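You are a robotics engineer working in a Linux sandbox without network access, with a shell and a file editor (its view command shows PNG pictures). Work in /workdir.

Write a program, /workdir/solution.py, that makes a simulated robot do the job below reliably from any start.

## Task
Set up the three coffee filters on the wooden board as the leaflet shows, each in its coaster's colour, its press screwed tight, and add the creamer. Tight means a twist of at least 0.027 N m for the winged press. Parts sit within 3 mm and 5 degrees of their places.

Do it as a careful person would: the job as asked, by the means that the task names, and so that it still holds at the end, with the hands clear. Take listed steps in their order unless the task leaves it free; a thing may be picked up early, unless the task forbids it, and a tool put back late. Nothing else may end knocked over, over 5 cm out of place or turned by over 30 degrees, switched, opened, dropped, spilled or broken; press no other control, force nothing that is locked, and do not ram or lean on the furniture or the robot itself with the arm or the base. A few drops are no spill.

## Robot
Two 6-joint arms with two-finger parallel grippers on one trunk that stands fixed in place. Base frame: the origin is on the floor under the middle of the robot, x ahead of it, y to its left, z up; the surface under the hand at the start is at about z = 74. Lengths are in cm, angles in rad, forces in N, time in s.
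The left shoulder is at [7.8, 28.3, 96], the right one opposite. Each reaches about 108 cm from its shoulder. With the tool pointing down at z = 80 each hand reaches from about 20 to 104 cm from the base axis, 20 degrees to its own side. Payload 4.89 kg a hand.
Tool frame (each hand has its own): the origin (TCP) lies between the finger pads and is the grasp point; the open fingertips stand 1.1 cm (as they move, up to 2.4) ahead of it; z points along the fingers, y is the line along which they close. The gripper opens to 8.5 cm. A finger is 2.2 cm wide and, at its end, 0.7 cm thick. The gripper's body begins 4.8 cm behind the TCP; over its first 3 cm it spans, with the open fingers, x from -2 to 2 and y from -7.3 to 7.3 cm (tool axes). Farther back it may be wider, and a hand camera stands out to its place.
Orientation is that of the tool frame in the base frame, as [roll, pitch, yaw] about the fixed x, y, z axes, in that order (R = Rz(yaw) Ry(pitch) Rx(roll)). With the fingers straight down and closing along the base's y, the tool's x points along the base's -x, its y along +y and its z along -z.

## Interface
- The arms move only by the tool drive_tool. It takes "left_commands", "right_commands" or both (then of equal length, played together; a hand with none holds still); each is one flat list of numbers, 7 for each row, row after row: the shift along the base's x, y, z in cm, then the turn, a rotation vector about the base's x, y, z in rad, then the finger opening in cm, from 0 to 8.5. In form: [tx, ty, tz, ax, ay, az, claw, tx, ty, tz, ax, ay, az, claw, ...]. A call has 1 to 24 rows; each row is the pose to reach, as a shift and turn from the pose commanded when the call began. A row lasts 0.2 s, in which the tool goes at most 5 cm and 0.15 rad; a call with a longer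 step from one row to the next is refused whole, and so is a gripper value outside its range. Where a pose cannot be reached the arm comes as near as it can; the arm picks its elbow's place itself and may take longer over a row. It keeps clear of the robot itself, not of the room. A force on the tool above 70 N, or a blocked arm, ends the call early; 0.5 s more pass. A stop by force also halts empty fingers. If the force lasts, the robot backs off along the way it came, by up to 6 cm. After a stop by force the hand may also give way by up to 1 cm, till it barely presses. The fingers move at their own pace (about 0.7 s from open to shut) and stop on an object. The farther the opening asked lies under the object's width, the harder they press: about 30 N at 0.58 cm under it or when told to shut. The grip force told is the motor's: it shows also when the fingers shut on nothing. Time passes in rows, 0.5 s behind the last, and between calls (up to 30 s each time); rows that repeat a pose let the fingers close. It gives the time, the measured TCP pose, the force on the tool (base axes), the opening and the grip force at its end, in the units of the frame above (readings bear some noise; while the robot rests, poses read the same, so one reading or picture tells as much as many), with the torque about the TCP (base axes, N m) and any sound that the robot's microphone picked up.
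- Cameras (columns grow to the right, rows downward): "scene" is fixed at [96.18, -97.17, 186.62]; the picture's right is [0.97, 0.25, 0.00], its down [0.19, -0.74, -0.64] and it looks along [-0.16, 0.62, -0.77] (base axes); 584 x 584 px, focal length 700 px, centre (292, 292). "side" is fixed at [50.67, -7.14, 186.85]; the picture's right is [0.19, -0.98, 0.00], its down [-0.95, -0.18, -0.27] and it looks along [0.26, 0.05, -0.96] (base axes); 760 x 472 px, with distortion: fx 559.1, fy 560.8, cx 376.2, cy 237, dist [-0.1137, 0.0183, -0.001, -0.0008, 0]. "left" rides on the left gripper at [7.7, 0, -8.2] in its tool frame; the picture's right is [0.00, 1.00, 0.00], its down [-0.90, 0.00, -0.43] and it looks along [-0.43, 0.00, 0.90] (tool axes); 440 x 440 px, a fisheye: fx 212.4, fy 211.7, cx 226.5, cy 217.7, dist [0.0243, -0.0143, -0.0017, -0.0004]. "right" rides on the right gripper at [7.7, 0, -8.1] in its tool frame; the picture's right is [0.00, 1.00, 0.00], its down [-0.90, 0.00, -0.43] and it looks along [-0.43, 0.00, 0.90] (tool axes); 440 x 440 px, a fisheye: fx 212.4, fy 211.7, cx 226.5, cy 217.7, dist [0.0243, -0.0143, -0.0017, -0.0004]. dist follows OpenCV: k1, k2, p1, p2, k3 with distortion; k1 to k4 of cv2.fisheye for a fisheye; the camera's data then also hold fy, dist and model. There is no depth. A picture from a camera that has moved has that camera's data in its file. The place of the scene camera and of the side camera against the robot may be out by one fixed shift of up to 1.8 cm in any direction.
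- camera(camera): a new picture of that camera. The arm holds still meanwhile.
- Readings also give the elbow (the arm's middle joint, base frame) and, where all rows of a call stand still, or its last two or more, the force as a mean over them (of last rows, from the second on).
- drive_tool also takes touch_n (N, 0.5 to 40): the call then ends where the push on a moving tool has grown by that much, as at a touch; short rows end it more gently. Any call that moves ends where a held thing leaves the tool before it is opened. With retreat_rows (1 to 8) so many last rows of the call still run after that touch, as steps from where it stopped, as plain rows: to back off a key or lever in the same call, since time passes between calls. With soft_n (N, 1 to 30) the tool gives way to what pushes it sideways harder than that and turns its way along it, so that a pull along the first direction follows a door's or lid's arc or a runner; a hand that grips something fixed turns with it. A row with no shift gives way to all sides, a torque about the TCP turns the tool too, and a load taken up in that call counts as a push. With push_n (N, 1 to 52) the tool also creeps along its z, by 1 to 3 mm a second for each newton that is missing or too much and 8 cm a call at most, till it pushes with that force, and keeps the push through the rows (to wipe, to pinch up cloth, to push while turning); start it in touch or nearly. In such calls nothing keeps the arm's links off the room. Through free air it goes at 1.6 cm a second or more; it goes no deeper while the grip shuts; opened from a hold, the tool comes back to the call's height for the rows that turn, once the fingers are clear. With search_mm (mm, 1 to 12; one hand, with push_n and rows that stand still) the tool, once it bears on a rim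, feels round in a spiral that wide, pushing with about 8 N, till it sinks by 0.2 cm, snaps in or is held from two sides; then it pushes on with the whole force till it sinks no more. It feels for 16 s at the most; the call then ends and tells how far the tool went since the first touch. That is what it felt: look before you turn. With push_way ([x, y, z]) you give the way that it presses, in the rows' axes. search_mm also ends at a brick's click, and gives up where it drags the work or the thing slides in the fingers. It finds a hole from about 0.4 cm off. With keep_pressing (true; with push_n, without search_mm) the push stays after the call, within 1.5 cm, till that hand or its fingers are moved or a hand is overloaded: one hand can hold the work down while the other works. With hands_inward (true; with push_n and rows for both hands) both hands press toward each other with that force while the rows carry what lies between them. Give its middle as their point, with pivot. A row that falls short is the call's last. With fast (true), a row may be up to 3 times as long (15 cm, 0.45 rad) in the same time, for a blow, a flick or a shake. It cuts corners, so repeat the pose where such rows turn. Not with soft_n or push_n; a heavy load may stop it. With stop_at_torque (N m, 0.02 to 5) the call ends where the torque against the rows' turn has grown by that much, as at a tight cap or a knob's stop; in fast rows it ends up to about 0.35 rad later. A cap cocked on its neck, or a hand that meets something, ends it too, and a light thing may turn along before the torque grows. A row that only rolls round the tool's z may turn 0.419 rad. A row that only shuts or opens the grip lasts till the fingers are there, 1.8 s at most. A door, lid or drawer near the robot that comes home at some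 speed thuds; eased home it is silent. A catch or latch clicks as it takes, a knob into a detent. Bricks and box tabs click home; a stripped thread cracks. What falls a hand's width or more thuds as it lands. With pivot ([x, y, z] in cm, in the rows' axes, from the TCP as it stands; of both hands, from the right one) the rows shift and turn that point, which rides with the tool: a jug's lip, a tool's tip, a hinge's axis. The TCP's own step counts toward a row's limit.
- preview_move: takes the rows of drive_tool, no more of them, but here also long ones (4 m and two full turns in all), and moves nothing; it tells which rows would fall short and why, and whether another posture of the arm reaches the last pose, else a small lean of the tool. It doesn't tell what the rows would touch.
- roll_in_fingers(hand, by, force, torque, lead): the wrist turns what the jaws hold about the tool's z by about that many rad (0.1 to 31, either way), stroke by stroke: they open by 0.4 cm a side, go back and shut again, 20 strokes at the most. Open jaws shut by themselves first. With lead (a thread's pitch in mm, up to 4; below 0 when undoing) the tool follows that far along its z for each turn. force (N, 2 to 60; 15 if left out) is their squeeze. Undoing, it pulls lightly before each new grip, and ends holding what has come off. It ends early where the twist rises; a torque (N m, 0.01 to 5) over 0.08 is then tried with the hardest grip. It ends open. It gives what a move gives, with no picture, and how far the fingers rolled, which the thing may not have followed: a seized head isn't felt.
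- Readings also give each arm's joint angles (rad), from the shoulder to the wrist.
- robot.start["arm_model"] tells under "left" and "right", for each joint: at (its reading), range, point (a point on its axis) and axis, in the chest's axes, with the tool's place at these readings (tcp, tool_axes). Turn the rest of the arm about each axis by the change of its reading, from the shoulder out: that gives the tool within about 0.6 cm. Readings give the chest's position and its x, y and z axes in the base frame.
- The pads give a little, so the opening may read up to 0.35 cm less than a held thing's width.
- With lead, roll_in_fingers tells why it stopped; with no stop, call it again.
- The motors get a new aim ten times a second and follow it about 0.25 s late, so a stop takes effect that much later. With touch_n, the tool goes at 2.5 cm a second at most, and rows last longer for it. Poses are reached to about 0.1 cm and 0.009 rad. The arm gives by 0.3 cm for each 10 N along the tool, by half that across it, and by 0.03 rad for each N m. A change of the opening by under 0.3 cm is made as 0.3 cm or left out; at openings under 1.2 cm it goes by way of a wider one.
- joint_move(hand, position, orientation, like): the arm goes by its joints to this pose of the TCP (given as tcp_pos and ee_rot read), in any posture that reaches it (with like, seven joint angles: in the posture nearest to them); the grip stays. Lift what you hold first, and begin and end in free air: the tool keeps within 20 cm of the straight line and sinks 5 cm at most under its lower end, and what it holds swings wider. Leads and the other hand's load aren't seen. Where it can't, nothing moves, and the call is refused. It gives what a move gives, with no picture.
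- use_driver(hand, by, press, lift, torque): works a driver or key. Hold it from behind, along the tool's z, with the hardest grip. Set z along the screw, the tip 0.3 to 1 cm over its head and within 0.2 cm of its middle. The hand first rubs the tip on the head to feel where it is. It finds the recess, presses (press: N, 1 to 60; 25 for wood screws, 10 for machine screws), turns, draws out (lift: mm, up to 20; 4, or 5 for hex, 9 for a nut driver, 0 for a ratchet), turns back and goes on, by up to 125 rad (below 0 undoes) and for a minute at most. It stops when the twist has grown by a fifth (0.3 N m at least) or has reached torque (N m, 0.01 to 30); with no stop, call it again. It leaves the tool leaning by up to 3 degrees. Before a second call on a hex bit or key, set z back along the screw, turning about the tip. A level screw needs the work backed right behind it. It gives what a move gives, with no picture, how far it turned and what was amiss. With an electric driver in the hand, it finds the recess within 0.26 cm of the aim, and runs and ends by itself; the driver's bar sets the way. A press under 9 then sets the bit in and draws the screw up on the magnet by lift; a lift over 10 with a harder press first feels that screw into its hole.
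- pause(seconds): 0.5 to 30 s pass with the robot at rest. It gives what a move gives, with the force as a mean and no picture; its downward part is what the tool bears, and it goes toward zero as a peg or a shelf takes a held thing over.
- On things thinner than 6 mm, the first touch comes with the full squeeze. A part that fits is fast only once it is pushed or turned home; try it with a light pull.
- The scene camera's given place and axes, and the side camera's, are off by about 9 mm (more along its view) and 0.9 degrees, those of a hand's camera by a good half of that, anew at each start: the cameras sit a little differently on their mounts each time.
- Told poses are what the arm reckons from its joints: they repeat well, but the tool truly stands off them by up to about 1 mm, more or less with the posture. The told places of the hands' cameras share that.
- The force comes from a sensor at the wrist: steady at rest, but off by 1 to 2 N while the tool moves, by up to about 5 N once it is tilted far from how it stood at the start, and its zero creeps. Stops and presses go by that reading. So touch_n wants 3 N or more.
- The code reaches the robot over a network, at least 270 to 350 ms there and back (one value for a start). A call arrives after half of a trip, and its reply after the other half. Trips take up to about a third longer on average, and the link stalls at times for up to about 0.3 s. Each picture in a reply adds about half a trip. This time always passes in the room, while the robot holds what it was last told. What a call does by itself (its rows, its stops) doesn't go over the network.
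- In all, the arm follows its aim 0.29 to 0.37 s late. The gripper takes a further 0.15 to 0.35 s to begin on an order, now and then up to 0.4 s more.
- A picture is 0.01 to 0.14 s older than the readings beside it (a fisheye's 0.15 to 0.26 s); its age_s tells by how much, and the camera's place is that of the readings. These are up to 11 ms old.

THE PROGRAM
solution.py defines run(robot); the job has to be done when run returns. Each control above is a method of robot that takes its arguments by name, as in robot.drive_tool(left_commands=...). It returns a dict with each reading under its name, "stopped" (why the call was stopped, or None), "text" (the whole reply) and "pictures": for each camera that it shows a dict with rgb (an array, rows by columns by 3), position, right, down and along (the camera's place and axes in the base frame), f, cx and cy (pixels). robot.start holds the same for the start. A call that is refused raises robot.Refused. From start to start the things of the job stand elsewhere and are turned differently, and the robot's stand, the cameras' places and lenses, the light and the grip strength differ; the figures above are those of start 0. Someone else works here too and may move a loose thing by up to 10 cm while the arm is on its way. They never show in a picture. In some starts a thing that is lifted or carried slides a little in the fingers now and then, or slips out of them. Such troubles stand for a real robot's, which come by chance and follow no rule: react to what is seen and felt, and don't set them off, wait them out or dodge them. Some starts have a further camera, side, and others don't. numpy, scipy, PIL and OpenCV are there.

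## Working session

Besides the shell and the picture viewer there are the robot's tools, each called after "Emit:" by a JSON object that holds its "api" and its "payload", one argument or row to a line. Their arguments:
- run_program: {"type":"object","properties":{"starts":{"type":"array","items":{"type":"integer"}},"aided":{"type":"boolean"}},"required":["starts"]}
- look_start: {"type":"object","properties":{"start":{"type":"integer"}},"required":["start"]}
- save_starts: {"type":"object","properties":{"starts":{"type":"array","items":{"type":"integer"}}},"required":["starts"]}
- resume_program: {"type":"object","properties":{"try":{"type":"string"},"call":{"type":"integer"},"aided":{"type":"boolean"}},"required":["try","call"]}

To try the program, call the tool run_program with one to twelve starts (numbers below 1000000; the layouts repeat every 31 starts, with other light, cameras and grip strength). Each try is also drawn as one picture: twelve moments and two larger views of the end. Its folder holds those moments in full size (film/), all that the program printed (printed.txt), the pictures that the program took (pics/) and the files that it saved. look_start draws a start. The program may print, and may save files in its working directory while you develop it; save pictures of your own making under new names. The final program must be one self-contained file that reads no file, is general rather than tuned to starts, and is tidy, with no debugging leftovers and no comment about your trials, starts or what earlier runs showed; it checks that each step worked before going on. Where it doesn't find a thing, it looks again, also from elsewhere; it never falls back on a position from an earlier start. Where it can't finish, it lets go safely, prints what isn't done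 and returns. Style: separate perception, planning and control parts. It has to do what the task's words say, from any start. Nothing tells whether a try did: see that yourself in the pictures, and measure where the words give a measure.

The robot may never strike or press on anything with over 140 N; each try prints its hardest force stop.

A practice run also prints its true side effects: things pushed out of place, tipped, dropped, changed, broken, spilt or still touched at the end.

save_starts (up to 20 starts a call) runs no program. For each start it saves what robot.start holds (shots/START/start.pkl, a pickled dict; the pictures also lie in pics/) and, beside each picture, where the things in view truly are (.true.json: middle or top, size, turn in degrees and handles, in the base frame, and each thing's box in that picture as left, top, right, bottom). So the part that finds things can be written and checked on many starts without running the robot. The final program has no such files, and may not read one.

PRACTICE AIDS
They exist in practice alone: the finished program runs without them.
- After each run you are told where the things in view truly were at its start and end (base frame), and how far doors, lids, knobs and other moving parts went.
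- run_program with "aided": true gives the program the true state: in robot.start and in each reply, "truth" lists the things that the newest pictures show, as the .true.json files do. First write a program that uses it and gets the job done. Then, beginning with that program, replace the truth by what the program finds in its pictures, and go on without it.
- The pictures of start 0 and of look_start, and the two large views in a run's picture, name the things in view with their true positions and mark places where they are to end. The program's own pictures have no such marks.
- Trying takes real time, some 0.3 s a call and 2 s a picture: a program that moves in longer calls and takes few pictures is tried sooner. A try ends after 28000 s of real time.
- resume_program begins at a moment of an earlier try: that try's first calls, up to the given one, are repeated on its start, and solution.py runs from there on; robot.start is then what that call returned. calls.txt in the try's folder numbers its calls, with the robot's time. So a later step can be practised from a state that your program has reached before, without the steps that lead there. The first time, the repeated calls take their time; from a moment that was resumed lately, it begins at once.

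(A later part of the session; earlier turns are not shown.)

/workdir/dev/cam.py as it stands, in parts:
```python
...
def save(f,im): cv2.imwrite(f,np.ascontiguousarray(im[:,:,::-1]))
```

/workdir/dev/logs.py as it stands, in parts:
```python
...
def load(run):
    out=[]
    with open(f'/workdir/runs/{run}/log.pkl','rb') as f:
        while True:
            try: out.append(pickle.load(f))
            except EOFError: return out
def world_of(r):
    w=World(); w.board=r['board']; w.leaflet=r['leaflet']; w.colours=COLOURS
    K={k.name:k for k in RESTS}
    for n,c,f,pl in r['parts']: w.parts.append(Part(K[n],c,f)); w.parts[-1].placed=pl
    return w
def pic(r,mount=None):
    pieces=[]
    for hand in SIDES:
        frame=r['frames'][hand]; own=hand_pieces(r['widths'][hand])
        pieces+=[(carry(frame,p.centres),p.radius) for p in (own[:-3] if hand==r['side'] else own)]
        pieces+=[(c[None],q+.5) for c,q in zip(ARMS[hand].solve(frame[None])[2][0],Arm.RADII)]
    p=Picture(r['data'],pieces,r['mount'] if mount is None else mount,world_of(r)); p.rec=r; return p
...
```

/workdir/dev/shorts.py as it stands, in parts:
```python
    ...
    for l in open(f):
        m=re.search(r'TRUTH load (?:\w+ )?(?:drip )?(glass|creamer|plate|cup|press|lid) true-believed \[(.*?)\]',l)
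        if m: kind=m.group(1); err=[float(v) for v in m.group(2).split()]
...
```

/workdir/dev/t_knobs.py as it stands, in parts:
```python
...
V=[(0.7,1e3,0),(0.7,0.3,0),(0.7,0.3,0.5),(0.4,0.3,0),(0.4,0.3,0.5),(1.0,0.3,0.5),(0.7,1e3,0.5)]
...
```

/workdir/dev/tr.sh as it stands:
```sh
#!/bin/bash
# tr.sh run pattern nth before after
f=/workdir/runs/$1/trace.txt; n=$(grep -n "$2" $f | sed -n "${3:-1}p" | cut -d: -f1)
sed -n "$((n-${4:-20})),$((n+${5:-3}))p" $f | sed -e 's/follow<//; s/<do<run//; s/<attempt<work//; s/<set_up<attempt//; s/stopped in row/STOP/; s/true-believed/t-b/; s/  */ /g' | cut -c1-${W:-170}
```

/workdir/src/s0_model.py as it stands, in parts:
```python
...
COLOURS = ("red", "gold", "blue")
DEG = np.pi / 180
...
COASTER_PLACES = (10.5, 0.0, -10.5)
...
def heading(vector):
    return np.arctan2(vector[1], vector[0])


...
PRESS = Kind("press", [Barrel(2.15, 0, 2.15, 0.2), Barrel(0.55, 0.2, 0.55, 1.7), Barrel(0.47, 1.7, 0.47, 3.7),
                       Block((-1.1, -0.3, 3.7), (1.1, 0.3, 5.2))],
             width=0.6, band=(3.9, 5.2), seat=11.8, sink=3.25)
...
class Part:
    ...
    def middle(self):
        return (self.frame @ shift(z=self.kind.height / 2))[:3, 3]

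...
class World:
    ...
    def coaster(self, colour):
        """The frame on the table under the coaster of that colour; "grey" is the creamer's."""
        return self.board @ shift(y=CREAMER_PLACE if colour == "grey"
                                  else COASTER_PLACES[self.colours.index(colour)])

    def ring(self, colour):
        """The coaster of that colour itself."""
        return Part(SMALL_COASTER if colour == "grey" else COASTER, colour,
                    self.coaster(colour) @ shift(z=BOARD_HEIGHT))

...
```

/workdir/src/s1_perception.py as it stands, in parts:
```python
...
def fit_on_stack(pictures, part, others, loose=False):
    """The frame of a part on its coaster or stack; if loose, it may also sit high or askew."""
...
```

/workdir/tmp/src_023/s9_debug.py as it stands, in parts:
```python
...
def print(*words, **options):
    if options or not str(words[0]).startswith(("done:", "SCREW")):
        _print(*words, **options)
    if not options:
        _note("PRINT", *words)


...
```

View /workdir/runs/026_start23/film.png

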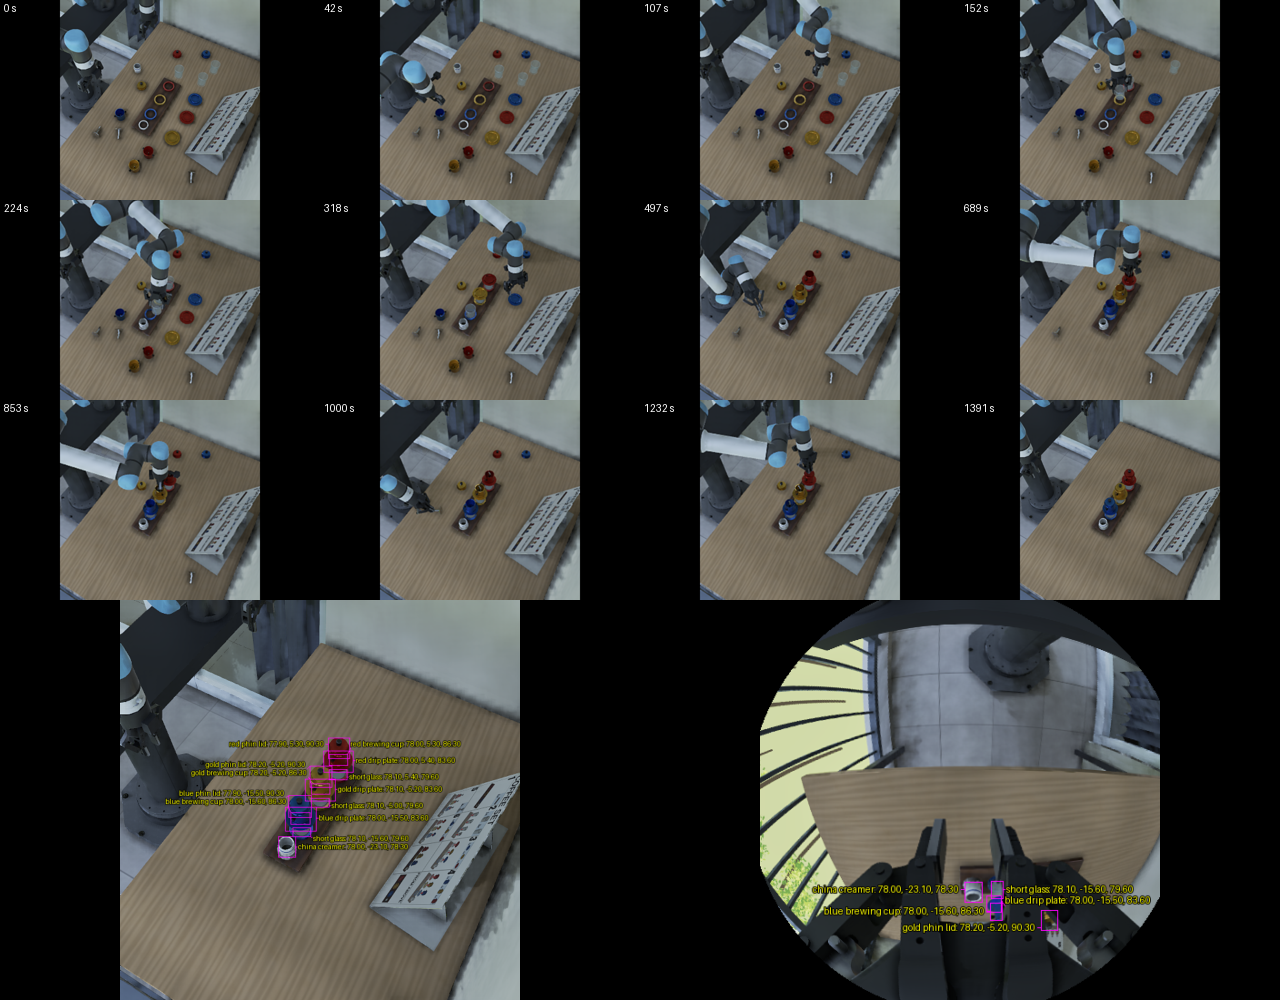

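```bash
cd /workdir && grep -h "PRINT trouble" runs/02[0346]_*/trace.txt | sed 's/.*PRINT trouble with //; s/ of the [a-z]* filter//' | sort | uniq -c | sort -rn; cat dev/slips.sh; ls runs/026_start23; python3 - <<'EOF'
import sys; sys.path.insert(0,'/workdir/dev')
from logs import *
L=load('026_start23')
for r in L[-14:]: print(r['index'],r['side'],r['where'])
print([ (t['name'],t['centre']) for t in L[-1]['truth']])
print(L[-1]['board'][:2,3], heading(L[-1]['board'][:,0])/DEG)
EOF
```

```text
     14 the press: it slipped out of the fingers
      7 the cup: the part could not be brought within reach
      6 the press: the part could not be brought within reach
      5 the glass: the part could not be brought within reach
      4 the press: the fingers shut to 4.5 cm, not to 5.2 cm
      4 the glass: the fingers touched something on their way to the glass
      4 the glass: no such part is to be seen
      4 the creamer: the hand cannot reach the place as it holds the part
      3 the press: stopped in row 1 (right hand): the held thing left the tool; the commanded pose is now the measured one
      3 the drip plate: the hand cannot reach the place as it holds the part
      3 the cup: it slipped out of the fingers
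      2 the lid: it slipped out of the fingers
      2 the glass: it slipped out of the fingers
      2 the drip plate: the glass is not to be seen at its place
      1 the press: the hand cannot reach the place as it holds the part
      1 the press: the fingers shut to 4.6 cm, not to 5.2 cm
      1 the drip plate: it slipped out of the fingers
      1 the creamer: the part does not go into its place
      1 the creamer: it slipped out of the fingers
      1 screwing the blue filter's press tight: the press does not get tight
#!/bin/bash
# the move in which each slip was felt
for r in "$@"; do grep -B1 -H "PRINT.*\(slipped\|left the tool\)" /workdir/runs/$r/trace.txt | grep -v "^--" | sed -e 's/.*runs\///; s/\/trace.txt//; s/follow<//; s/stopped in row/STOP/; s/  */ /g; s/F \[.*Tz [-0-9.]*//; s/PRINT trouble with//' | cut -c1-150; done
calls.txt
film
film.png
log.pkl
pics
printed.txt
solution.py
trace.txt
124 left aim<bring<set_up<attempt
125 left set_up<attempt<work<do
126 left look_at<circle_round<views_of<inspect
127 left look_at<circle_round<views_of<inspect
128 left look_at<circle_round<views_of<inspect
129 left look_at<circle_round<views_of<inspect
130 left look_at<circle_round<views_of<inspect
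131 left look_at<circle_round<views_of<inspect
132 left look_at<circle_round<views_of<inspect
133 left look_at<circle_round<views_of<inspect
134 left look_at<circle_round<views_of<inspect
135 left look_at<circle_round<views_of<inspect
136 left look_at<circle_round<views_of<inspect
137 left look_at<circle_round<views_of<inspect
[('short glass', [78.1, -5.0, 79.6]), ('red drip plate', [78.0, 5.4, 83.6]), ('red brewing cup', [78.0, 5.3, 86.3]), ('red phin lid', [77.9, 5.3, 90.3]), ('short glass', [78.1, -15.6, 79.6]), ('gold drip plate', [78.1, -5.2, 83.6]), ('gold brewing cup', [78.2, -5.2, 86.3]), ('gold phin lid', [78.2, -5.2, 90.3]), ('short glass', [78.1, 5.4, 79.6]), ('blue drip plate', [78.0, -15.5, 83.6]), ('blue brewing cup', [78.0, -15.6, 86.3]), ('blue phin lid', [77.9, -15.5, 90.3]), ('china creamer', [78.0, -23.1, 78.3]), ('winged press', [78.2, -5.2, 87.4]), ('winged press', [78.0, -15.6, 87.4]), ('winged press', [78.0, 5.3, 87.4])]
[77.97 -5.16] -0.11437278052164972
```

```bash
cd /workdir/dev && cat > t_final.py <<'EOF'
from logs import *
import glob,os
rows=[]
for run in sys.argv[1:]:
    L=load(run); V=[r for r in L if 'views_of<inspect' in r['where']][-12:]
    w=world_of(V[-1])
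    if sum(p.placed for p in w.parts)<16: continue
    nominal=np.array([min((73,78),key=lambda x:abs(x-w.board[0,3])),5*round(w.board[1,3]/5)])
    P=[pic(r) for r in V]
    print(run,'board est-nom',w.board[:2,3]-nominal, 'yaw %.2f'%(heading(w.board[:,0])/DEG), V[0]['side'])
    for k,c in enumerate(COLOURS):
        views=P[3*k:3*k+3]; place=nominal+[0,COASTER_PLACES[k]]
        near=[p for p in w.parts if np.linalg.norm(p.middle[:2]-place)<2]
        out={}
        for p in near+[w.ring(c)]:
            if p.kind is PRESS: continue
            f,fit=fit_on_stack(views,p,[o for o in w.parts if o not in near or o.middle[2]>p.middle[2]])
            out[p.kind.name]=(f[:2,3]-place,fit.support,fit.count)
        T={}
        for r in V:
            for t in r['truth']:
                if np.linalg.norm(np.array(t['centre'][:2])-place)<2: T[t['name'].split()[-1]]=np.array(t['centre'][:2])-place
        print('  ',c[:3],'true lid',T['lid'],'cup',T['cup'],'plate',T['plate'],'glass',T['glass'],'| seen',' '.join(f'{n[-5:]} {v[0]}' for n,v in out.items()),'ring n',out['coaster'][1:])
        rows.append((*T['lid'],*T['cup'],*T['plate'],*T['glass'],*out['lid'][0],*out['cup'][0],*out['drip plate'][0],*out['glass'][0],*out['coaster'][0],*(w.coaster(c)[:2,3]-place)))
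np.save('/workdir/tmp/final_%s.npy'%sys.argv[1],np.array(rows))
EOF
export OMP_NUM_THREADS=1; (python3 t_final.py $(cd ../runs; ls -d 026_* 023_*) > ../tmp/o1 2>&1 & python3 t_final.py $(cd ../runs; ls -d 024_*) > ../tmp/o2 2>&1; wait); cut -c1-220 ../tmp/o1 | tail -42; ls ../tmp/final_*
```

```text
   gol true lid [ 0.  -0.2] cup [ 0.2 -0.2] plate [ 0.1 -0.1] glass [0.1 0. ] | seen plate [ 0.   -0.06] cup [ 0.1  -0.09] glass [-0.11  0.05] lid [-0.03 -0.2 ] aster [ 0.29 -0.26] ring n (np.float64(0.6327516353748428),
   blu true lid [-0.1  0.1] cup [0. 0.] plate [0. 0.] glass [0. 0.] | seen plate [-0.07 -0.  ] cup [-0.03  0.06] lid [-0.18  0.09] glass [-0.08 -0.04] aster [ 0.01 -0.28] ring n (np.float64(0.7507287117794741), 58)
026_start0 board est-nom [-0.07 -0.04] yaw -0.05 left
   red true lid [-0.1  0. ] cup [0. 0.] plate [0. 0.] glass [0.1 0. ] | seen plate [-0.01  0.05] lid [-0.13  0.01] cup [ 0.03 -0.01] glass [ 0.08 -0.06] aster [ 0.3  -0.15] ring n (np.float64(0.6773717129196246), 45)
   gol true lid [ 0.1 -0.1] cup [ 0.2 -0.1] plate [0.1 0. ] glass [0.1 0. ] | seen plate [0.1  0.03] lid [ 0.01 -0.02] cup [ 0.23 -0.04] glass [-0.09 -0.08] aster [ 0.33 -0.3 ] ring n (np.float64(0.8098317487451601), 25)
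   blu true lid [-0.1 -0.1] cup [ 0.  -0.1] plate [ 0.  -0.1] glass [0.1 0. ] | seen plate [-0.01 -0.02] lid [-0.13 -0.04] cup [-0.09 -0.09] glass [-0.06  0.03] aster [ 0.22 -0.35] ring n (np.float64(0.7774550346492273),
026_start1 board est-nom [-0.01 -0.06] yaw -0.09 left
   red true lid [0. 0.] cup [0. 0.] plate [0.1 0. ] glass [0. 0.] | seen plate [ 0.12 -0.02] cup [ 0.04 -0.09] lid [-0.01 -0.02] glass [-0.02 -0.1 ] aster [ 0.41 -0.28] ring n (np.float64(0.721617132971829), 28)
   gol true lid [0. 0.] cup [ 0.  -0.1] plate [0. 0.] glass [0.1 0. ] | seen plate [ 0.03 -0.03] lid [-0.01 -0.07] cup [-0.   -0.11] glass [ 0.   -0.08] aster [ 0.48 -0.3 ] ring n (np.float64(0.7743793961258446), 32)
   blu true lid [0.  0.1] cup [0. 0.] plate [0.  0.1] glass [0.1 0. ] | seen plate [0.03 0.05] cup [0.03 0.01] lid [0.07 0.06] glass [ 0.01 -0.14] aster [ 0.18 -0.15] ring n (np.float64(0.6972303856379225), 63)
026_start16 board est-nom [-0.04 -0.01] yaw 0.02 right
   red true lid [-0.1  0. ] cup [-0.1  0. ] plate [ 0.  -0.1] glass [0.1 0. ] | seen plate [ 0.   -0.07] cup [-0.19 -0.03] lid [-0.05  0.02] glass [ 0.01 -0.02] aster [0.06 0.11] ring n (np.float64(0.6407369533851398), 5
   gol true lid [ 0.  -0.1] cup [-0.1 -0.1] plate [0. 0.] glass [0.1 0. ] | seen plate [-0.05 -0.05] cup [-0.17 -0.09] lid [-0.03 -0.04] glass [0.   0.04] aster [ 0.01 -0.05] ring n (np.float64(0.6816657303173623), 73)
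   blu true lid [ 0.1 -0.2] cup [ 0.1 -0.1] plate [ 0.1 -0.1] glass [0.1 0. ] | seen plate [ 0.03 -0.08] lid [ 0.06 -0.12] cup [ 0.15 -0.06] glass [0.   0.06] aster [ 0.21 -0.05] ring n (np.float64(0.6831304648469885), 5
026_start18 board est-nom [ 0.03 -0.08] yaw -0.04 left
   red true lid [0. 0.] cup [ 0.1 -0.1] plate [ 0.  -0.1] glass [ 0.1 -0.1] | seen plate [ 0.01 -0.15] cup [ 0.09 -0.09] lid [-0.02 -0.09] glass [ 0.02 -0.12] aster [ 0.33 -0.26] ring n (np.float64(0.655831800966607), 32
   gol true lid [ 0.  -0.1] cup [ 0.  -0.1] plate [0.1 0. ] glass [ 0.1 -0.1] | seen plate [ 0.07 -0.07] cup [ 0.04 -0.16] lid [-0.01 -0.11] glass [-0.07 -0.09] aster [ 0.19 -0.25] ring n (np.float64(0.7450588346782319),
   blu true lid [ 0.  -0.1] cup [0. 0.] plate [0. 0.] glass [0.1 0. ] | seen plate [ 0.04 -0.08] cup [ 0.08 -0.08] lid [ 0.02 -0.13] glass [ 0.02 -0.05] aster [ 0.34 -0.32] ring n (np.float64(0.7239065569950085), 28)
026_start2 board est-nom [ 0.13 -0.04] yaw 0.01 left
   red true lid [ 0.  -0.1] cup [ 0.1 -0.1] plate [0. 0.] glass [0.1 0. ] | seen plate [0.17 0.02] lid [ 0.13 -0.02] cup [ 0.22 -0.09] glass [0.15 0.  ] aster [ 0.29 -0.1 ] ring n (np.float64(0.5032640138831754), 58)
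   gol true lid [ 0.  -0.1] cup [ 0.  -0.1] plate [ 0.1 -0.1] glass [0.1 0. ] | seen plate [ 0.21 -0.04] cup [ 0.18 -0.03] lid [ 0.08 -0.03] glass [ 0.23 -0.05] aster [ 0.28 -0.25] ring n (np.float64(0.7020379733795427),
   blu true lid [0. 0.] cup [-0.1  0.1] plate [0. 0.] glass [0. 0.] | seen plate [0.11 0.02] cup [-0.03  0.11] lid [ 0.07 -0.03] glass [ 0.08 -0.06] aster [ 0.41 -0.28] ring n (np.float64(0.590483542849294), 43)
026_start23 board est-nom [-0.03 -0.16] yaw -0.11 left
   red true lid [-0.1 -0.2] cup [ 0.  -0.2] plate [ 0.  -0.1] glass [ 0.1 -0.1] | seen plate [-0.06 -0.28] cup [ 0.05 -0.34] lid [-0.08 -0.31] glass [-0.1  -0.11] aster [ 0.09 -0.36] ring n (np.float64(0.7004644176869248
   gol true lid [ 0.2 -0.2] cup [ 0.2 -0.2] plate [ 0.1 -0.2] glass [0.1 0. ] | seen plate [ 0.09 -0.3 ] lid [ 0.17 -0.37] cup [ 0.12 -0.33] glass [-0.08 -0.14] aster [ 0.32 -0.45] ring n (np.float64(0.860085703679692), 
   blu true lid [-0.1  0. ] cup [ 0.  -0.1] plate [0. 0.] glass [ 0.1 -0.1] | seen plate [-0.   -0.23] cup [-0.1  -0.27] lid [-0.06 -0.19] glass [ 0.14 -0.2 ] aster [ 0.1  -0.43] ring n (np.float64(0.7064756242451037), 5
026_start27 board est-nom [ 0.08 -0.14] yaw -0.05 left
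   red true lid [-0.1 -0.1] cup [ 0.  -0.1] plate [ 0.1 -0.1] glass [ 0.1 -0.1] | seen plate [ 0.18 -0.17] cup [ 0.14 -0.12] lid [ 0.01 -0.15] glass [ 0.17 -0.23] aster [ 0.37 -0.32] ring n (np.float64(0.6878398658871413
   gol true lid [-0.1 -0.1] cup [ 0.  -0.1] plate [0. 0.] glass [0.1 0. ] | seen plate [ 0.12 -0.1 ] lid [ 0.02 -0.15] cup [ 0.09 -0.17] glass [ 0.09 -0.11] aster [ 0.56 -0.46] ring n (np.float64(0.7251520837891721), 23)
   blu true lid [-0.1 -0.2] cup [ 0.  -0.1] plate [ 0.  -0.1] glass [0.1 0. ] | seen plate [ 0.08 -0.12] cup [ 0.02 -0.2 ] lid [-0.03 -0.24] glass [ 0.07 -0.17] aster [ 0.26 -0.42] ring n (np.float64(0.5820434354449411),
026_start29 board est-nom [0.05 0.11] yaw 0.03 left
   red true lid [-0.1  0. ] cup [0. 0.] plate [0.1 0. ] glass [0.1 0. ] | seen plate [0.09 0.11] cup [0.09 0.16] lid [-0.02  0.1 ] glass [0.04 0.14] aster [ 0.42 -0.15] ring n (np.float64(0.6692335475319257), 22)
   gol true lid [0.  0.1] cup [0. 0.] plate [0.  0.1] glass [0.1 0.1] | seen plate [-0.   0.3] cup [-0.04  0.2 ] lid [-0.01  0.29] glass [0.06 0.34] aster [0.08 0.18] ring n (np.float64(0.6257038358497462), 64)
   blu true lid [0. 0.] cup [ 0.  -0.1] plate [0. 0.] glass [0. 0.] | seen plate [0.01 0.14] cup [0.02 0.07] lid [0.03 0.13] glass [-0.03  0.05] aster [ 0.37 -0.15] ring n (np.float64(0.710127639570096), 30)
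026_start30 board est-nom [-0.02 -0.08] yaw -0.08 left
   red true lid [0.  0.1] cup [0.1 0. ] plate [0.  0.1] glass [0.1 0. ] | seen plate [-0.01 -0.02] cup [ 0.17 -0.04] lid [-0.06 -0.01] glass [-0.05 -0.08] aster [ 0.18 -0.26] ring n (np.float64(0.6970777568889046), 41)
   gol true lid [ 0.  -0.1] cup [ 0.1 -0.1] plate [0. 0.] glass [0.1 0. ] | seen plate [ 0.   -0.05] cup [-0.13 -0.13] lid [-0.   -0.11] glass [-0.04 -0.06] aster [ 0.11 -0.29] ring n (np.float64(0.7505054291524736), 39)
   blu true lid [ 0.  -0.1] cup [ 0.  -0.2] plate [0. 0.] glass [0. 0.] | seen plate [-0.02 -0.1 ] cup [-0.05 -0.21] lid [-0.02 -0.16] glass [-0.08 -0.11] aster [ 0.19 -0.32] ring n (np.float64(0.7839236388336168), 30)
026_start9 board est-nom [-0.01  0.03] yaw 0.04 left
   red true lid [-0.1 -0.1] cup [ 0.  -0.1] plate [0. 0.] glass [0.1 0. ] | seen plate [-0.08  0.03] lid [-0.09 -0.02] cup [-0.02  0.07] glass [-0.03 -0.  ] aster [ 0.27 -0.18] ring n (np.float64(0.8075463934242098), 28)
   gol true lid [0. 0.] cup [0. 0.] plate [0. 0.] glass [0. 0.] | seen plate [-0.11  0.08] lid [-0.08  0.08] cup [0.06 0.08] glass [-0.06  0.05] aster [ 0.35 -0.2 ] ring n (np.float64(0.7562192511698318), 26)
   blu true lid [0. 0.] cup [0. 0.] plate [ 0.  -0.1] glass [0. 0.] | seen plate [-0.08 -0.01] cup [-0.04  0.07] lid [-0.03  0.06] glass [-0.02 -0.03] aster [ 0.26 -0.2 ] ring n (np.float64(0.8413310302382992), 34)
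../tmp/final_023_start11.npy
../tmp/final_024_start17.npy
```

```bash
cd /workdir && python3 - <<'EOF'
import numpy as np,glob
np.set_printoptions(precision=3,suppress=True,linewidth=200)
R=np.vstack([np.load(f) for f in glob.glob('tmp/final_*.npy')]); print(len(R))
b=R[:,18:20]
for i,n in enumerate(('lid','cup','plate','glass')):
    t=R[:,2*i:2*i+2]; s=R[:,8+2*i:10+2*i]-b
    print(n,'true mean',t.mean(0),'sd',t.std(0),'radial top',np.sort(np.linalg.norm(t,axis=1))[-8:],'| resid mean',(s-t).mean(0),'sd',(s-t).std(0),'max',np.linalg.norm(s-t,axis=1).max())
t=R[:,0:2]; s=R[:,8:10]-b
print('board est',b.mean(0),b.std(0))
print('corr',[np.corrcoef(t[:,k],b[:,k])[0,1] for k in (0,1)],[np.corrcoef(t[:,k],s[:,k])[0,1] for k in (0,1)])
m=np.maximum(np.linalg.norm(R[:,0:2],axis=1),np.linalg.norm(R[:,2:4],axis=1))
for k in np.argsort(-m)[:14]: print(R[k,:8], 'seen lid',s[k],'cup',R[k,10:12]-b[k],'board',b[k])
EOF
dev/tr.sh 026_start23 "done: the lid of the gold" 1 16 0 | cut -c1-190
```

```text
81
lid true mean [-0.016 -0.035] sd [0.068 0.079] radial top [0.141 0.141 0.2   0.224 0.224 0.224 0.224 0.283] | resid mean [-0.003  0.033] sd [0.042 0.044] max 0.16077032325169283
cup true mean [ 0.03  -0.059] sd [0.079 0.073] radial top [0.2   0.2   0.224 0.224 0.224 0.283 0.283 0.283] | resid mean [-0.016  0.043] sd [0.067 0.048] max 0.21919530710129434
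plate true mean [ 0.026 -0.025] sd [0.056 0.066] radial top [0.141 0.141 0.141 0.141 0.141 0.141 0.224 0.224] | resid mean [-0.003  0.035] sd [0.039 0.042] max 0.14217897904958665
glass true mean [ 0.07  -0.019] sd [0.051 0.045] radial top [0.141 0.141 0.141 0.141 0.141 0.141 0.2   0.224] | resid mean [-0.077  0.024] sd [0.06  0.066] max 0.23757569748143148
board est [ 0.004 -0.04 ] [0.068 0.067]
corr [np.float64(0.0909737026485737), np.float64(0.3404497855213854)] [np.float64(0.7985523187082361), np.float64(0.8293283655073249)]
[ 0.2 -0.2  0.2 -0.2  0.1 -0.2  0.1  0. ] seen lid [ 0.196 -0.214] cup [ 0.147 -0.17 ] board [-0.031 -0.16 ]
[ 0.1 -0.2  0.2 -0.2  0.1 -0.2  0.1 -0.1] seen lid [ 0.039 -0.123] cup [ 0.102 -0.08 ] board [0.032 0.022]
[ 0.  -0.2  0.2 -0.2  0.1 -0.1  0.1  0. ] seen lid [ 0.001 -0.174] cup [ 0.137 -0.063] board [-0.034 -0.023]
[ 0.1  0.   0.2 -0.1  0.1  0.   0.2 -0.1] seen lid [0.147 0.041] cup [ 0.132 -0.056] board [ 0.105 -0.074]
[ 0.1 -0.1  0.2 -0.1  0.1  0.   0.1  0. ] seen lid [0.077 0.017] cup [ 0.3   -0.003] board [-0.067 -0.042]
[-0.1 -0.2  0.  -0.2  0.  -0.1  0.1 -0.1] seen lid [-0.074 -0.146] cup [ 0.063 -0.18 ] board [-0.01  -0.161]
[ 0.1 -0.2  0.1 -0.1  0.1 -0.1  0.1  0. ] seen lid [ 0.098 -0.114] cup [ 0.189 -0.048] board [-0.035 -0.01 ]
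[-0.1 -0.2  0.  -0.1  0.  -0.1  0.1  0. ] seen lid [-0.095 -0.096] cup [-0.047 -0.055] board [ 0.068 -0.142]
[ 0.  -0.1  0.1 -0.2  0.1 -0.1  0.1  0. ] seen lid [ 0.012 -0.039] cup [ 0.04  -0.043] board [ 0.054 -0.147]
[0.1 0.  0.2 0.  0.1 0.  0.1 0. ] seen lid [0.068 0.024] cup [ 0.223 -0.003] board [ 0.132 -0.074]
[ 0.  -0.1  0.  -0.2  0.   0.   0.   0. ] seen lid [ 0.011 -0.076] cup [-0.019 -0.125] board [-0.035 -0.081]
[ 0.   0.   0.  -0.2  0.  -0.1  0.   0. ] seen lid [-0.045  0.023] cup [-0.106 -0.082] board [0.016 0.021]
[-0.1 -0.1  0.  -0.2  0.  -0.1  0.1 -0.1] seen lid [-0.058 -0.057] cup [ 0.008 -0.049] board [-0.004  0.021]
[-0.1  0.1  0.   0.   0.   0.   0.   0. ] seen lid [-0.15   0.111] cup [-0.001  0.086] board [-0.029 -0.023]
[ 577 1258.0] LOOK 120 right aim<bring
[ 577 1258.0] LOAD moved [-0.03 -0.05 -0.04] [ 0. -0.5 0. ]
[ 577 1258.0] TRUTH load gold lid t-b [ 0.01 0.02 -0.06] true [84.5, -5.2, 95.3] tilt 0 / 0.4 yaw -105.0 / -15
[ 577 1258.0] STACK 1 gold cup {} [-0.05 -0.03 -0. ] support 0.65
[ 577 1258.0] TRUTH stack gold cup t-b [0.02 0.06 0. ] true [77.9, -5.1, 86.3] tilt 0 / 0.0 yaw 90.0 / 90
[ 578 1262.2] R 12 [77.89 -5.07 96.84] [-30. -0. -0.] w 0.8 1.6 23.9 F [-0.2 -0.4 -0.4] Tz 0.01 go<bring<set_up
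[ 579 1265.1] R 10 {'touch_n': 3.0} [76.08 -4.13 95.39] [-30. 17. 0.] w 0.8 1.6 23.6 F [-0.5 -0.9 -1. ] Tz 0.06 feel_to<<genexpr><bring<set_up
[ 580 1267.2] R 6 {'touch_n': 3.0} [76.11 -4.06 94.03] [-30. 17. 0.] w 0.8 1.6 22.8 F [-0.3 -1.5 -0.6] Tz 0.09 feel_to<<genexpr><bring<set_up
[ 581 1269.0] R 4 {'touch_n': 3.0} [76.72 -4.46 94.15] [-30. 17. 0.] w 0.8 1.6 23.1 F [-0.6 -1. -1. ] Tz 0.07 feel_to<<genexpr><bring<set_up
[ 582 1272.0] R 10 {'touch_n': 3.0} [77.8 -4.97 93.63] [-30. 1. 1.] w 0.8 1.6 23.0 F [-0.6 -0.6 -0.8] Tz 0.02 STOP 10 (right hand) feel_to<<genexpr><bring<set_up
[ 583 1273.3] R 2 {'touch_n': 4.0} [77.73 -5.04 93.66] [-30. 1. 0.] w 0.8 1.6 23.5 F [-0.7 -0.9 -0.9] Tz 0.01 feel_to<centre
[ 584 1274.9] R 1 [77.73 -5.03 93.65] [-30. 1. 0.] w 3.0 2.96 0.0 F [-0.7 -0.8 -0.8] Tz 0.01 open_to<release
[ 585 1277.2] R 7 [77.71 -5.06 99.75] [-30. 1. 0.] w 3.0 2.96 0.0 F [-1.1 -0.5 -0.3] Tz 0.0 shift_to<release<set_up
[ 586 1277.2] LOOK 121 right set_up<do
[ 586 1277.2] STACK 1 gold lid {'loose': True} [ 0.13 -0.06 0.04] support 0.58
[ 586 1277.2] TRUTH stack gold lid t-b [0.11 0.05 0.01] true [78.2, -5.2, 90.3] tilt 0 / 2.0 yaw -119.0 / 0
[ 586 1277.2] PRINT done: the lid of the gold filter
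```

```bash
cd /workdir && python3 - <<'EOF'
import numpy as np,glob
from collections import Counter
np.set_printoptions(precision=3,suppress=True,linewidth=200)
R=np.vstack([np.load(f) for f in glob.glob('tmp/final_*.npy')])
for n,a,b in (('lid-cup',0,2),('cup-plate',2,4),('plate-glass',4,6)):
    d=R[:,a:a+2]-R[:,b:b+2]; print(n,d.mean(0),d.std(0),sorted(Counter(np.linalg.norm(d,axis=1).round(2)).items()))
EOF
for r in 026_start0 026_start16 026_start27 026_start30; do grep -h "TRUTH stack [a-z]* cup\|<centre\|TRUTH stack [a-z]* lid" runs/$r/trace.txt | grep -B2 -A1 "<centre" | grep -v "^--" | sed 's/true-believed/t-b/; s/{.*}//' | cut -c1-130; done; cat tmp/exp_lid.py | head -40
```

```text
lid-cup [-0.046  0.025] [0.065 0.064] [(np.float64(0.0), 15), (np.float64(0.1), 47), (np.float64(0.14), 17), (np.float64(0.2), 2)]
cup-plate [ 0.004 -0.035] [0.069 0.061] [(np.float64(0.0), 22), (np.float64(0.1), 41), (np.float64(0.14), 17), (np.float64(0.2), 1)]
plate-glass [-0.044 -0.006] [0.057 0.067] [(np.float64(0.0), 18), (np.float64(0.1), 49), (np.float64(0.14), 13), (np.float64(0.2), 1)]
[ 546  1222.6]    TRUTH stack blue cup t-b [ 0.13  0.08 -0.  ] true [73.0, -15.5, 86.3] tilt 0 / 0.0 yaw -90.0 / 102
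[ 561  1255.1]    TRUTH stack red cup t-b [ 0.04  0.01 -0.01] true [73.2, 5.4, 86.3] tilt 0 / 0.0 yaw 90.0 / 90
[ 568  1272.3] L 4  [72.9   5.49 93.42] [15. -0. -0.] w 0.8 1.55 19.8 F [ 1.2 -0.5 -0.6] Tz -0.04   feel_to<centre<set_up<attempt
[ 571  1276.2]    TRUTH stack red lid t-b [-0.21  0.03  0.35] true [72.9, 5.5, 90.3] tilt 0 / 0.5 yaw -64.0 / 0
[ 581  1296.9]    TRUTH stack gold cup t-b [0.07 0.05 0.02] true [73.1, -5.0, 86.3] tilt 0 / 0.0 yaw -90.0 / 89
[ 588  1313.9] L 3  [72.96 -5.06 93.4 ] [-15.  -0.  -0.] w 0.8 1.55 21.2 F [ 0.8 -1.  -0.2] Tz -0.03   feel_to<centre<set_up<attem
[ 591  1317.8]    TRUTH stack gold lid t-b [ 0.02 -0.03  0.17] true [73.1, -5.1, 90.3] tilt 0 / 0.8 yaw -138.0 / 0
[ 602  1342.9]    TRUTH stack blue cup t-b [ 0.05 -0.06  0.02] true [72.9, -15.6, 86.3] tilt 0 / 0.0 yaw -90.0 / -89
[ 609  1358.7] L 2  [ 72.81 -15.16  93.68] [-75.  14.   0.] w 0.8 1.58 21.5 F [ 0.2 -1.8 -0.2] Tz -0.03   feel_to<centre<set_up<at
[ 612  1362.6]    TRUTH stack blue lid t-b [ 0.06 -0.14  0.07] true [72.9, -15.6, 90.3] tilt 0 / 1.0 yaw 155.0 / 0
[ 596  1348.0]    TRUTH stack blue cup t-b [-0.    0.02 -0.  ] true [73.1, -20.5, 86.3] tilt 0 / 0.0 yaw 90.0 / -87
[ 610  1381.2]    TRUTH stack red cup t-b [ 0.1  -0.1  -0.03] true [72.9, 0.5, 86.3] tilt 0 / 0.0 yaw 89.0 / 91
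[ 617  1397.2] R 2  [72.5   0.61 93.64] [-15.  14.   0.] w 0.8 1.6 29.4 F [-0.8  1.   0.5] Tz 0.01   feel_to<centre<set_up<attempt
[ 620  1401.2]    TRUTH stack red lid t-b [-0.41  0.01  0.46] true [72.9, 0.5, 90.3] tilt 0 / 2.2 yaw -174.0 / 0
[ 627  1415.4]    TRUTH stack red lid t-b [-0.05 -0.02  0.14] true [72.9, 0.5, 90.3] tilt 0 / 1.3 yaw -174.0 / 0
[ 638  1441.7]    TRUTH stack gold cup t-b [ 0.04 -0.04  0.  ] true [72.9, -10.0, 86.3] tilt 0 / 0.0 yaw -90.0 / -90
[ 645  1457.6] R 2  [ 73.   -10.    93.42] [-75.  -1.  -0.] w 0.8 1.6 29.8 F [-0.4  0.5 -0.1] Tz 0.04   feel_to<centre<set_up<atte
[ 648  1461.6]    TRUTH stack gold lid t-b [ 0.   -0.03  0.13] true [73.0, -10.1, 90.3] tilt 0 / 0.8 yaw 166.0 / 0
[ 658  1484.1]    TRUTH stack blue cup t-b [-0.01 -0.06 -0.02] true [73.0, -20.5, 86.3] tilt 0 / 0.0 yaw 90.0 / 91
[ 665  1500.4] R 3  [ 73.06 -20.66  93.4 ] [15. -0.  0.] w 0.8 1.6 29.5 F [0.  0.6 0.1] Tz 0.03   feel_to<centre<set_up<attempt
[ 668  1504.5]    TRUTH stack blue lid t-b [-0.21 -0.16  0.47] true [73.1, -20.7, 90.3] tilt 0 / 0.9 yaw -73.0 / 0
[ 545  1203.9]    TRUTH stack blue cup t-b [-0.06  0.08  0.03] true [73.3, -15.5, 86.3] tilt 0 / 0.0 yaw 89.0 / 102
[ 559  1234.8]    TRUTH stack red cup t-b [-0.08  0.03 -0.03] true [73.0, 5.4, 86.3] tilt 0 / 0.0 yaw 89.0 / -90
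[ 566  1250.4] L 2  [72.68  5.47 93.72] [-15.  14.   0.] w 0.8 1.6 18.5 F [-0.1 -0.4 -0.5] Tz -0.02   feel_to<centre<set_up<attemp
[ 569  1254.3]    TRUTH stack red lid t-b [-0.05  0.04  0.  ] true [72.9, 5.4, 90.3] tilt 0 / 2.5 yaw 93.0 / 0
[ 580  1277.5]    TRUTH stack gold cup t-b [-0.09  0.06  0.01] true [73.1, -5.0, 86.3] tilt 0 / 0.0 yaw -89.0 / 90
[ 587  1294.6] L 3  [72.96 -5.12 93.52] [-45.  -0.  -0.] w 0.8 1.6 18.0 F [-0.4  0.   0.1] Tz -0.02   feel_to<centre<set_up<attemp
[ 590  1298.7]    TRUTH stack gold lid t-b [-0.09  0.03  0.07] true [72.9, -5.1, 90.3] tilt 0 / 1.6 yaw -17.0 / 0
[ 601  1324.8]    TRUTH stack blue cup t-b [-0.07 -0.03 -0.01] true [73.3, -15.5, 86.3] tilt 0 / 0.0 yaw 89.0 / -90
[ 608  1340.6] L 4  [ 72.84 -15.36  93.69] [-75.  14.   0.] w 0.8 1.56 18.2 F [ 0.  -0.4 -0.5] Tz -0.02   feel_to<centre<set_up<at
[ 611  1344.5]    TRUTH stack blue lid t-b [-0.07  0.    0.1 ] true [72.9, -15.7, 90.3] tilt 0 / 0.7 yaw -153.0 / 0
[ 540  1167.6]    TRUTH stack blue cup t-b [ 0.15 -0.05 -0.03] true [73.1, -5.5, 86.3] tilt 0 / 0.0 yaw -91.0 / 179
[ 554  1197.0]    TRUTH stack red cup t-b [-0.04  0.02  0.02] true [73.1, 15.3, 86.3] tilt 0 / 0.0 yaw -91.0 / -90
[ 561  1213.8] L 3  [72.99 15.49 93.47] [-45.  -1.   0.] w 0.8 1.6 19.5 F [0.  0.1 0.3] Tz -0.03   feel_to<centre<set_up<attempt
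[ 564  1217.7]    TRUTH stack red lid t-b [-0.1   0.27  0.34] true [73.0, 15.6, 90.3] tilt 0 / 0.7 yaw -120.0 / 0
[ 575  1239.7]    TRUTH stack gold cup t-b [-0.01  0.03  0.02] true [73.0, 4.9, 86.3] tilt 0 / 0.0 yaw -90.0 / 90
[ 582  1256.4] L 3  [73.01  4.96 93.45] [-75.  -1.   0.] w 0.8 1.6 19.3 F [-0.4  0.   0. ] Tz -0.02   feel_to<centre<set_up<attemp
[ 585  1260.3]    TRUTH stack gold lid t-b [0.01 0.08 0.09] true [73.0, 4.9, 90.3] tilt 0 / 1.2 yaw -102.0 / 0
[ 596  1287.2]    TRUTH stack blue cup t-b [ 0.06  0.07 -0.01] true [73.0, -5.6, 86.3] tilt 0 / 0.0 yaw -91.0 / 89
[ 603  1303.0] L 3  [73.   -5.57 93.42] [105.   0.   0.] w 0.8 1.6 20.1 F [-1.1  0.3  0.7] Tz -0.01   feel_to<centre<set_up<attemp
[ 606  1306.8]    TRUTH stack blue lid t-b [ 0.13 -0.19  0.33] true [73.0, -5.6, 90.3] tilt 0 / 0.5 yaw 168.0 / 0
def run(robot):
    np.set_printoptions(suppress=True, linewidth=200, precision=2)
    rig = Rig(robot); side = "right"; rig.opening[side] = 0.8
    rng = np.random.default_rng(1)
    t0 = rig.frame(side)
    held = inverse(t0) @ shift(73.1, 10.5, 91.15)
    def truth():
        t = robot.camera(camera=side)["truth"]
        return [(x["name"][4:7], x["centre"], x["tilt"]) for x in t if x["name"] in ("red phin lid", "red brewing cup")]
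    out = []
    for n in range(24):
        e = rng.uniform(-0.2, 0.2, 2) * 1.15
        way = (-30, 150)[n % 2]
        rim = shift(73.15 + e[0], 10.5 + e[1], 89.05)
        def tool(offset, height, tilt):
            return rim @ turn(Z * way * DEG) @ shift(2.6 + offset, 0, height) @ turn(Y * tilt * DEG) @ shift(-2.6, 0, -0.55) @ turn(-Z * way * DEG) @ inverse(held)
        rig.shift_to(side, tool(0.6, 1.2, 17), 0.5)
        log = []
        for stage in ((0.6, 0, 17), (-0.12, 0, 17), (-0.12, 0, 0), (0, -0.7, 0)):
            touched = rig.feel_to(side, tool(*stage), 0.2, 3.0)
            log.append(round((rig.frame(side) @ held)[2, 3] - 89.05, 2))
            if touched:
                break
        print(n, e, way, [float(v) for v in log], truth())
        rig.shift_to(side, tool(0, 1.7, 0), 0.3)
```

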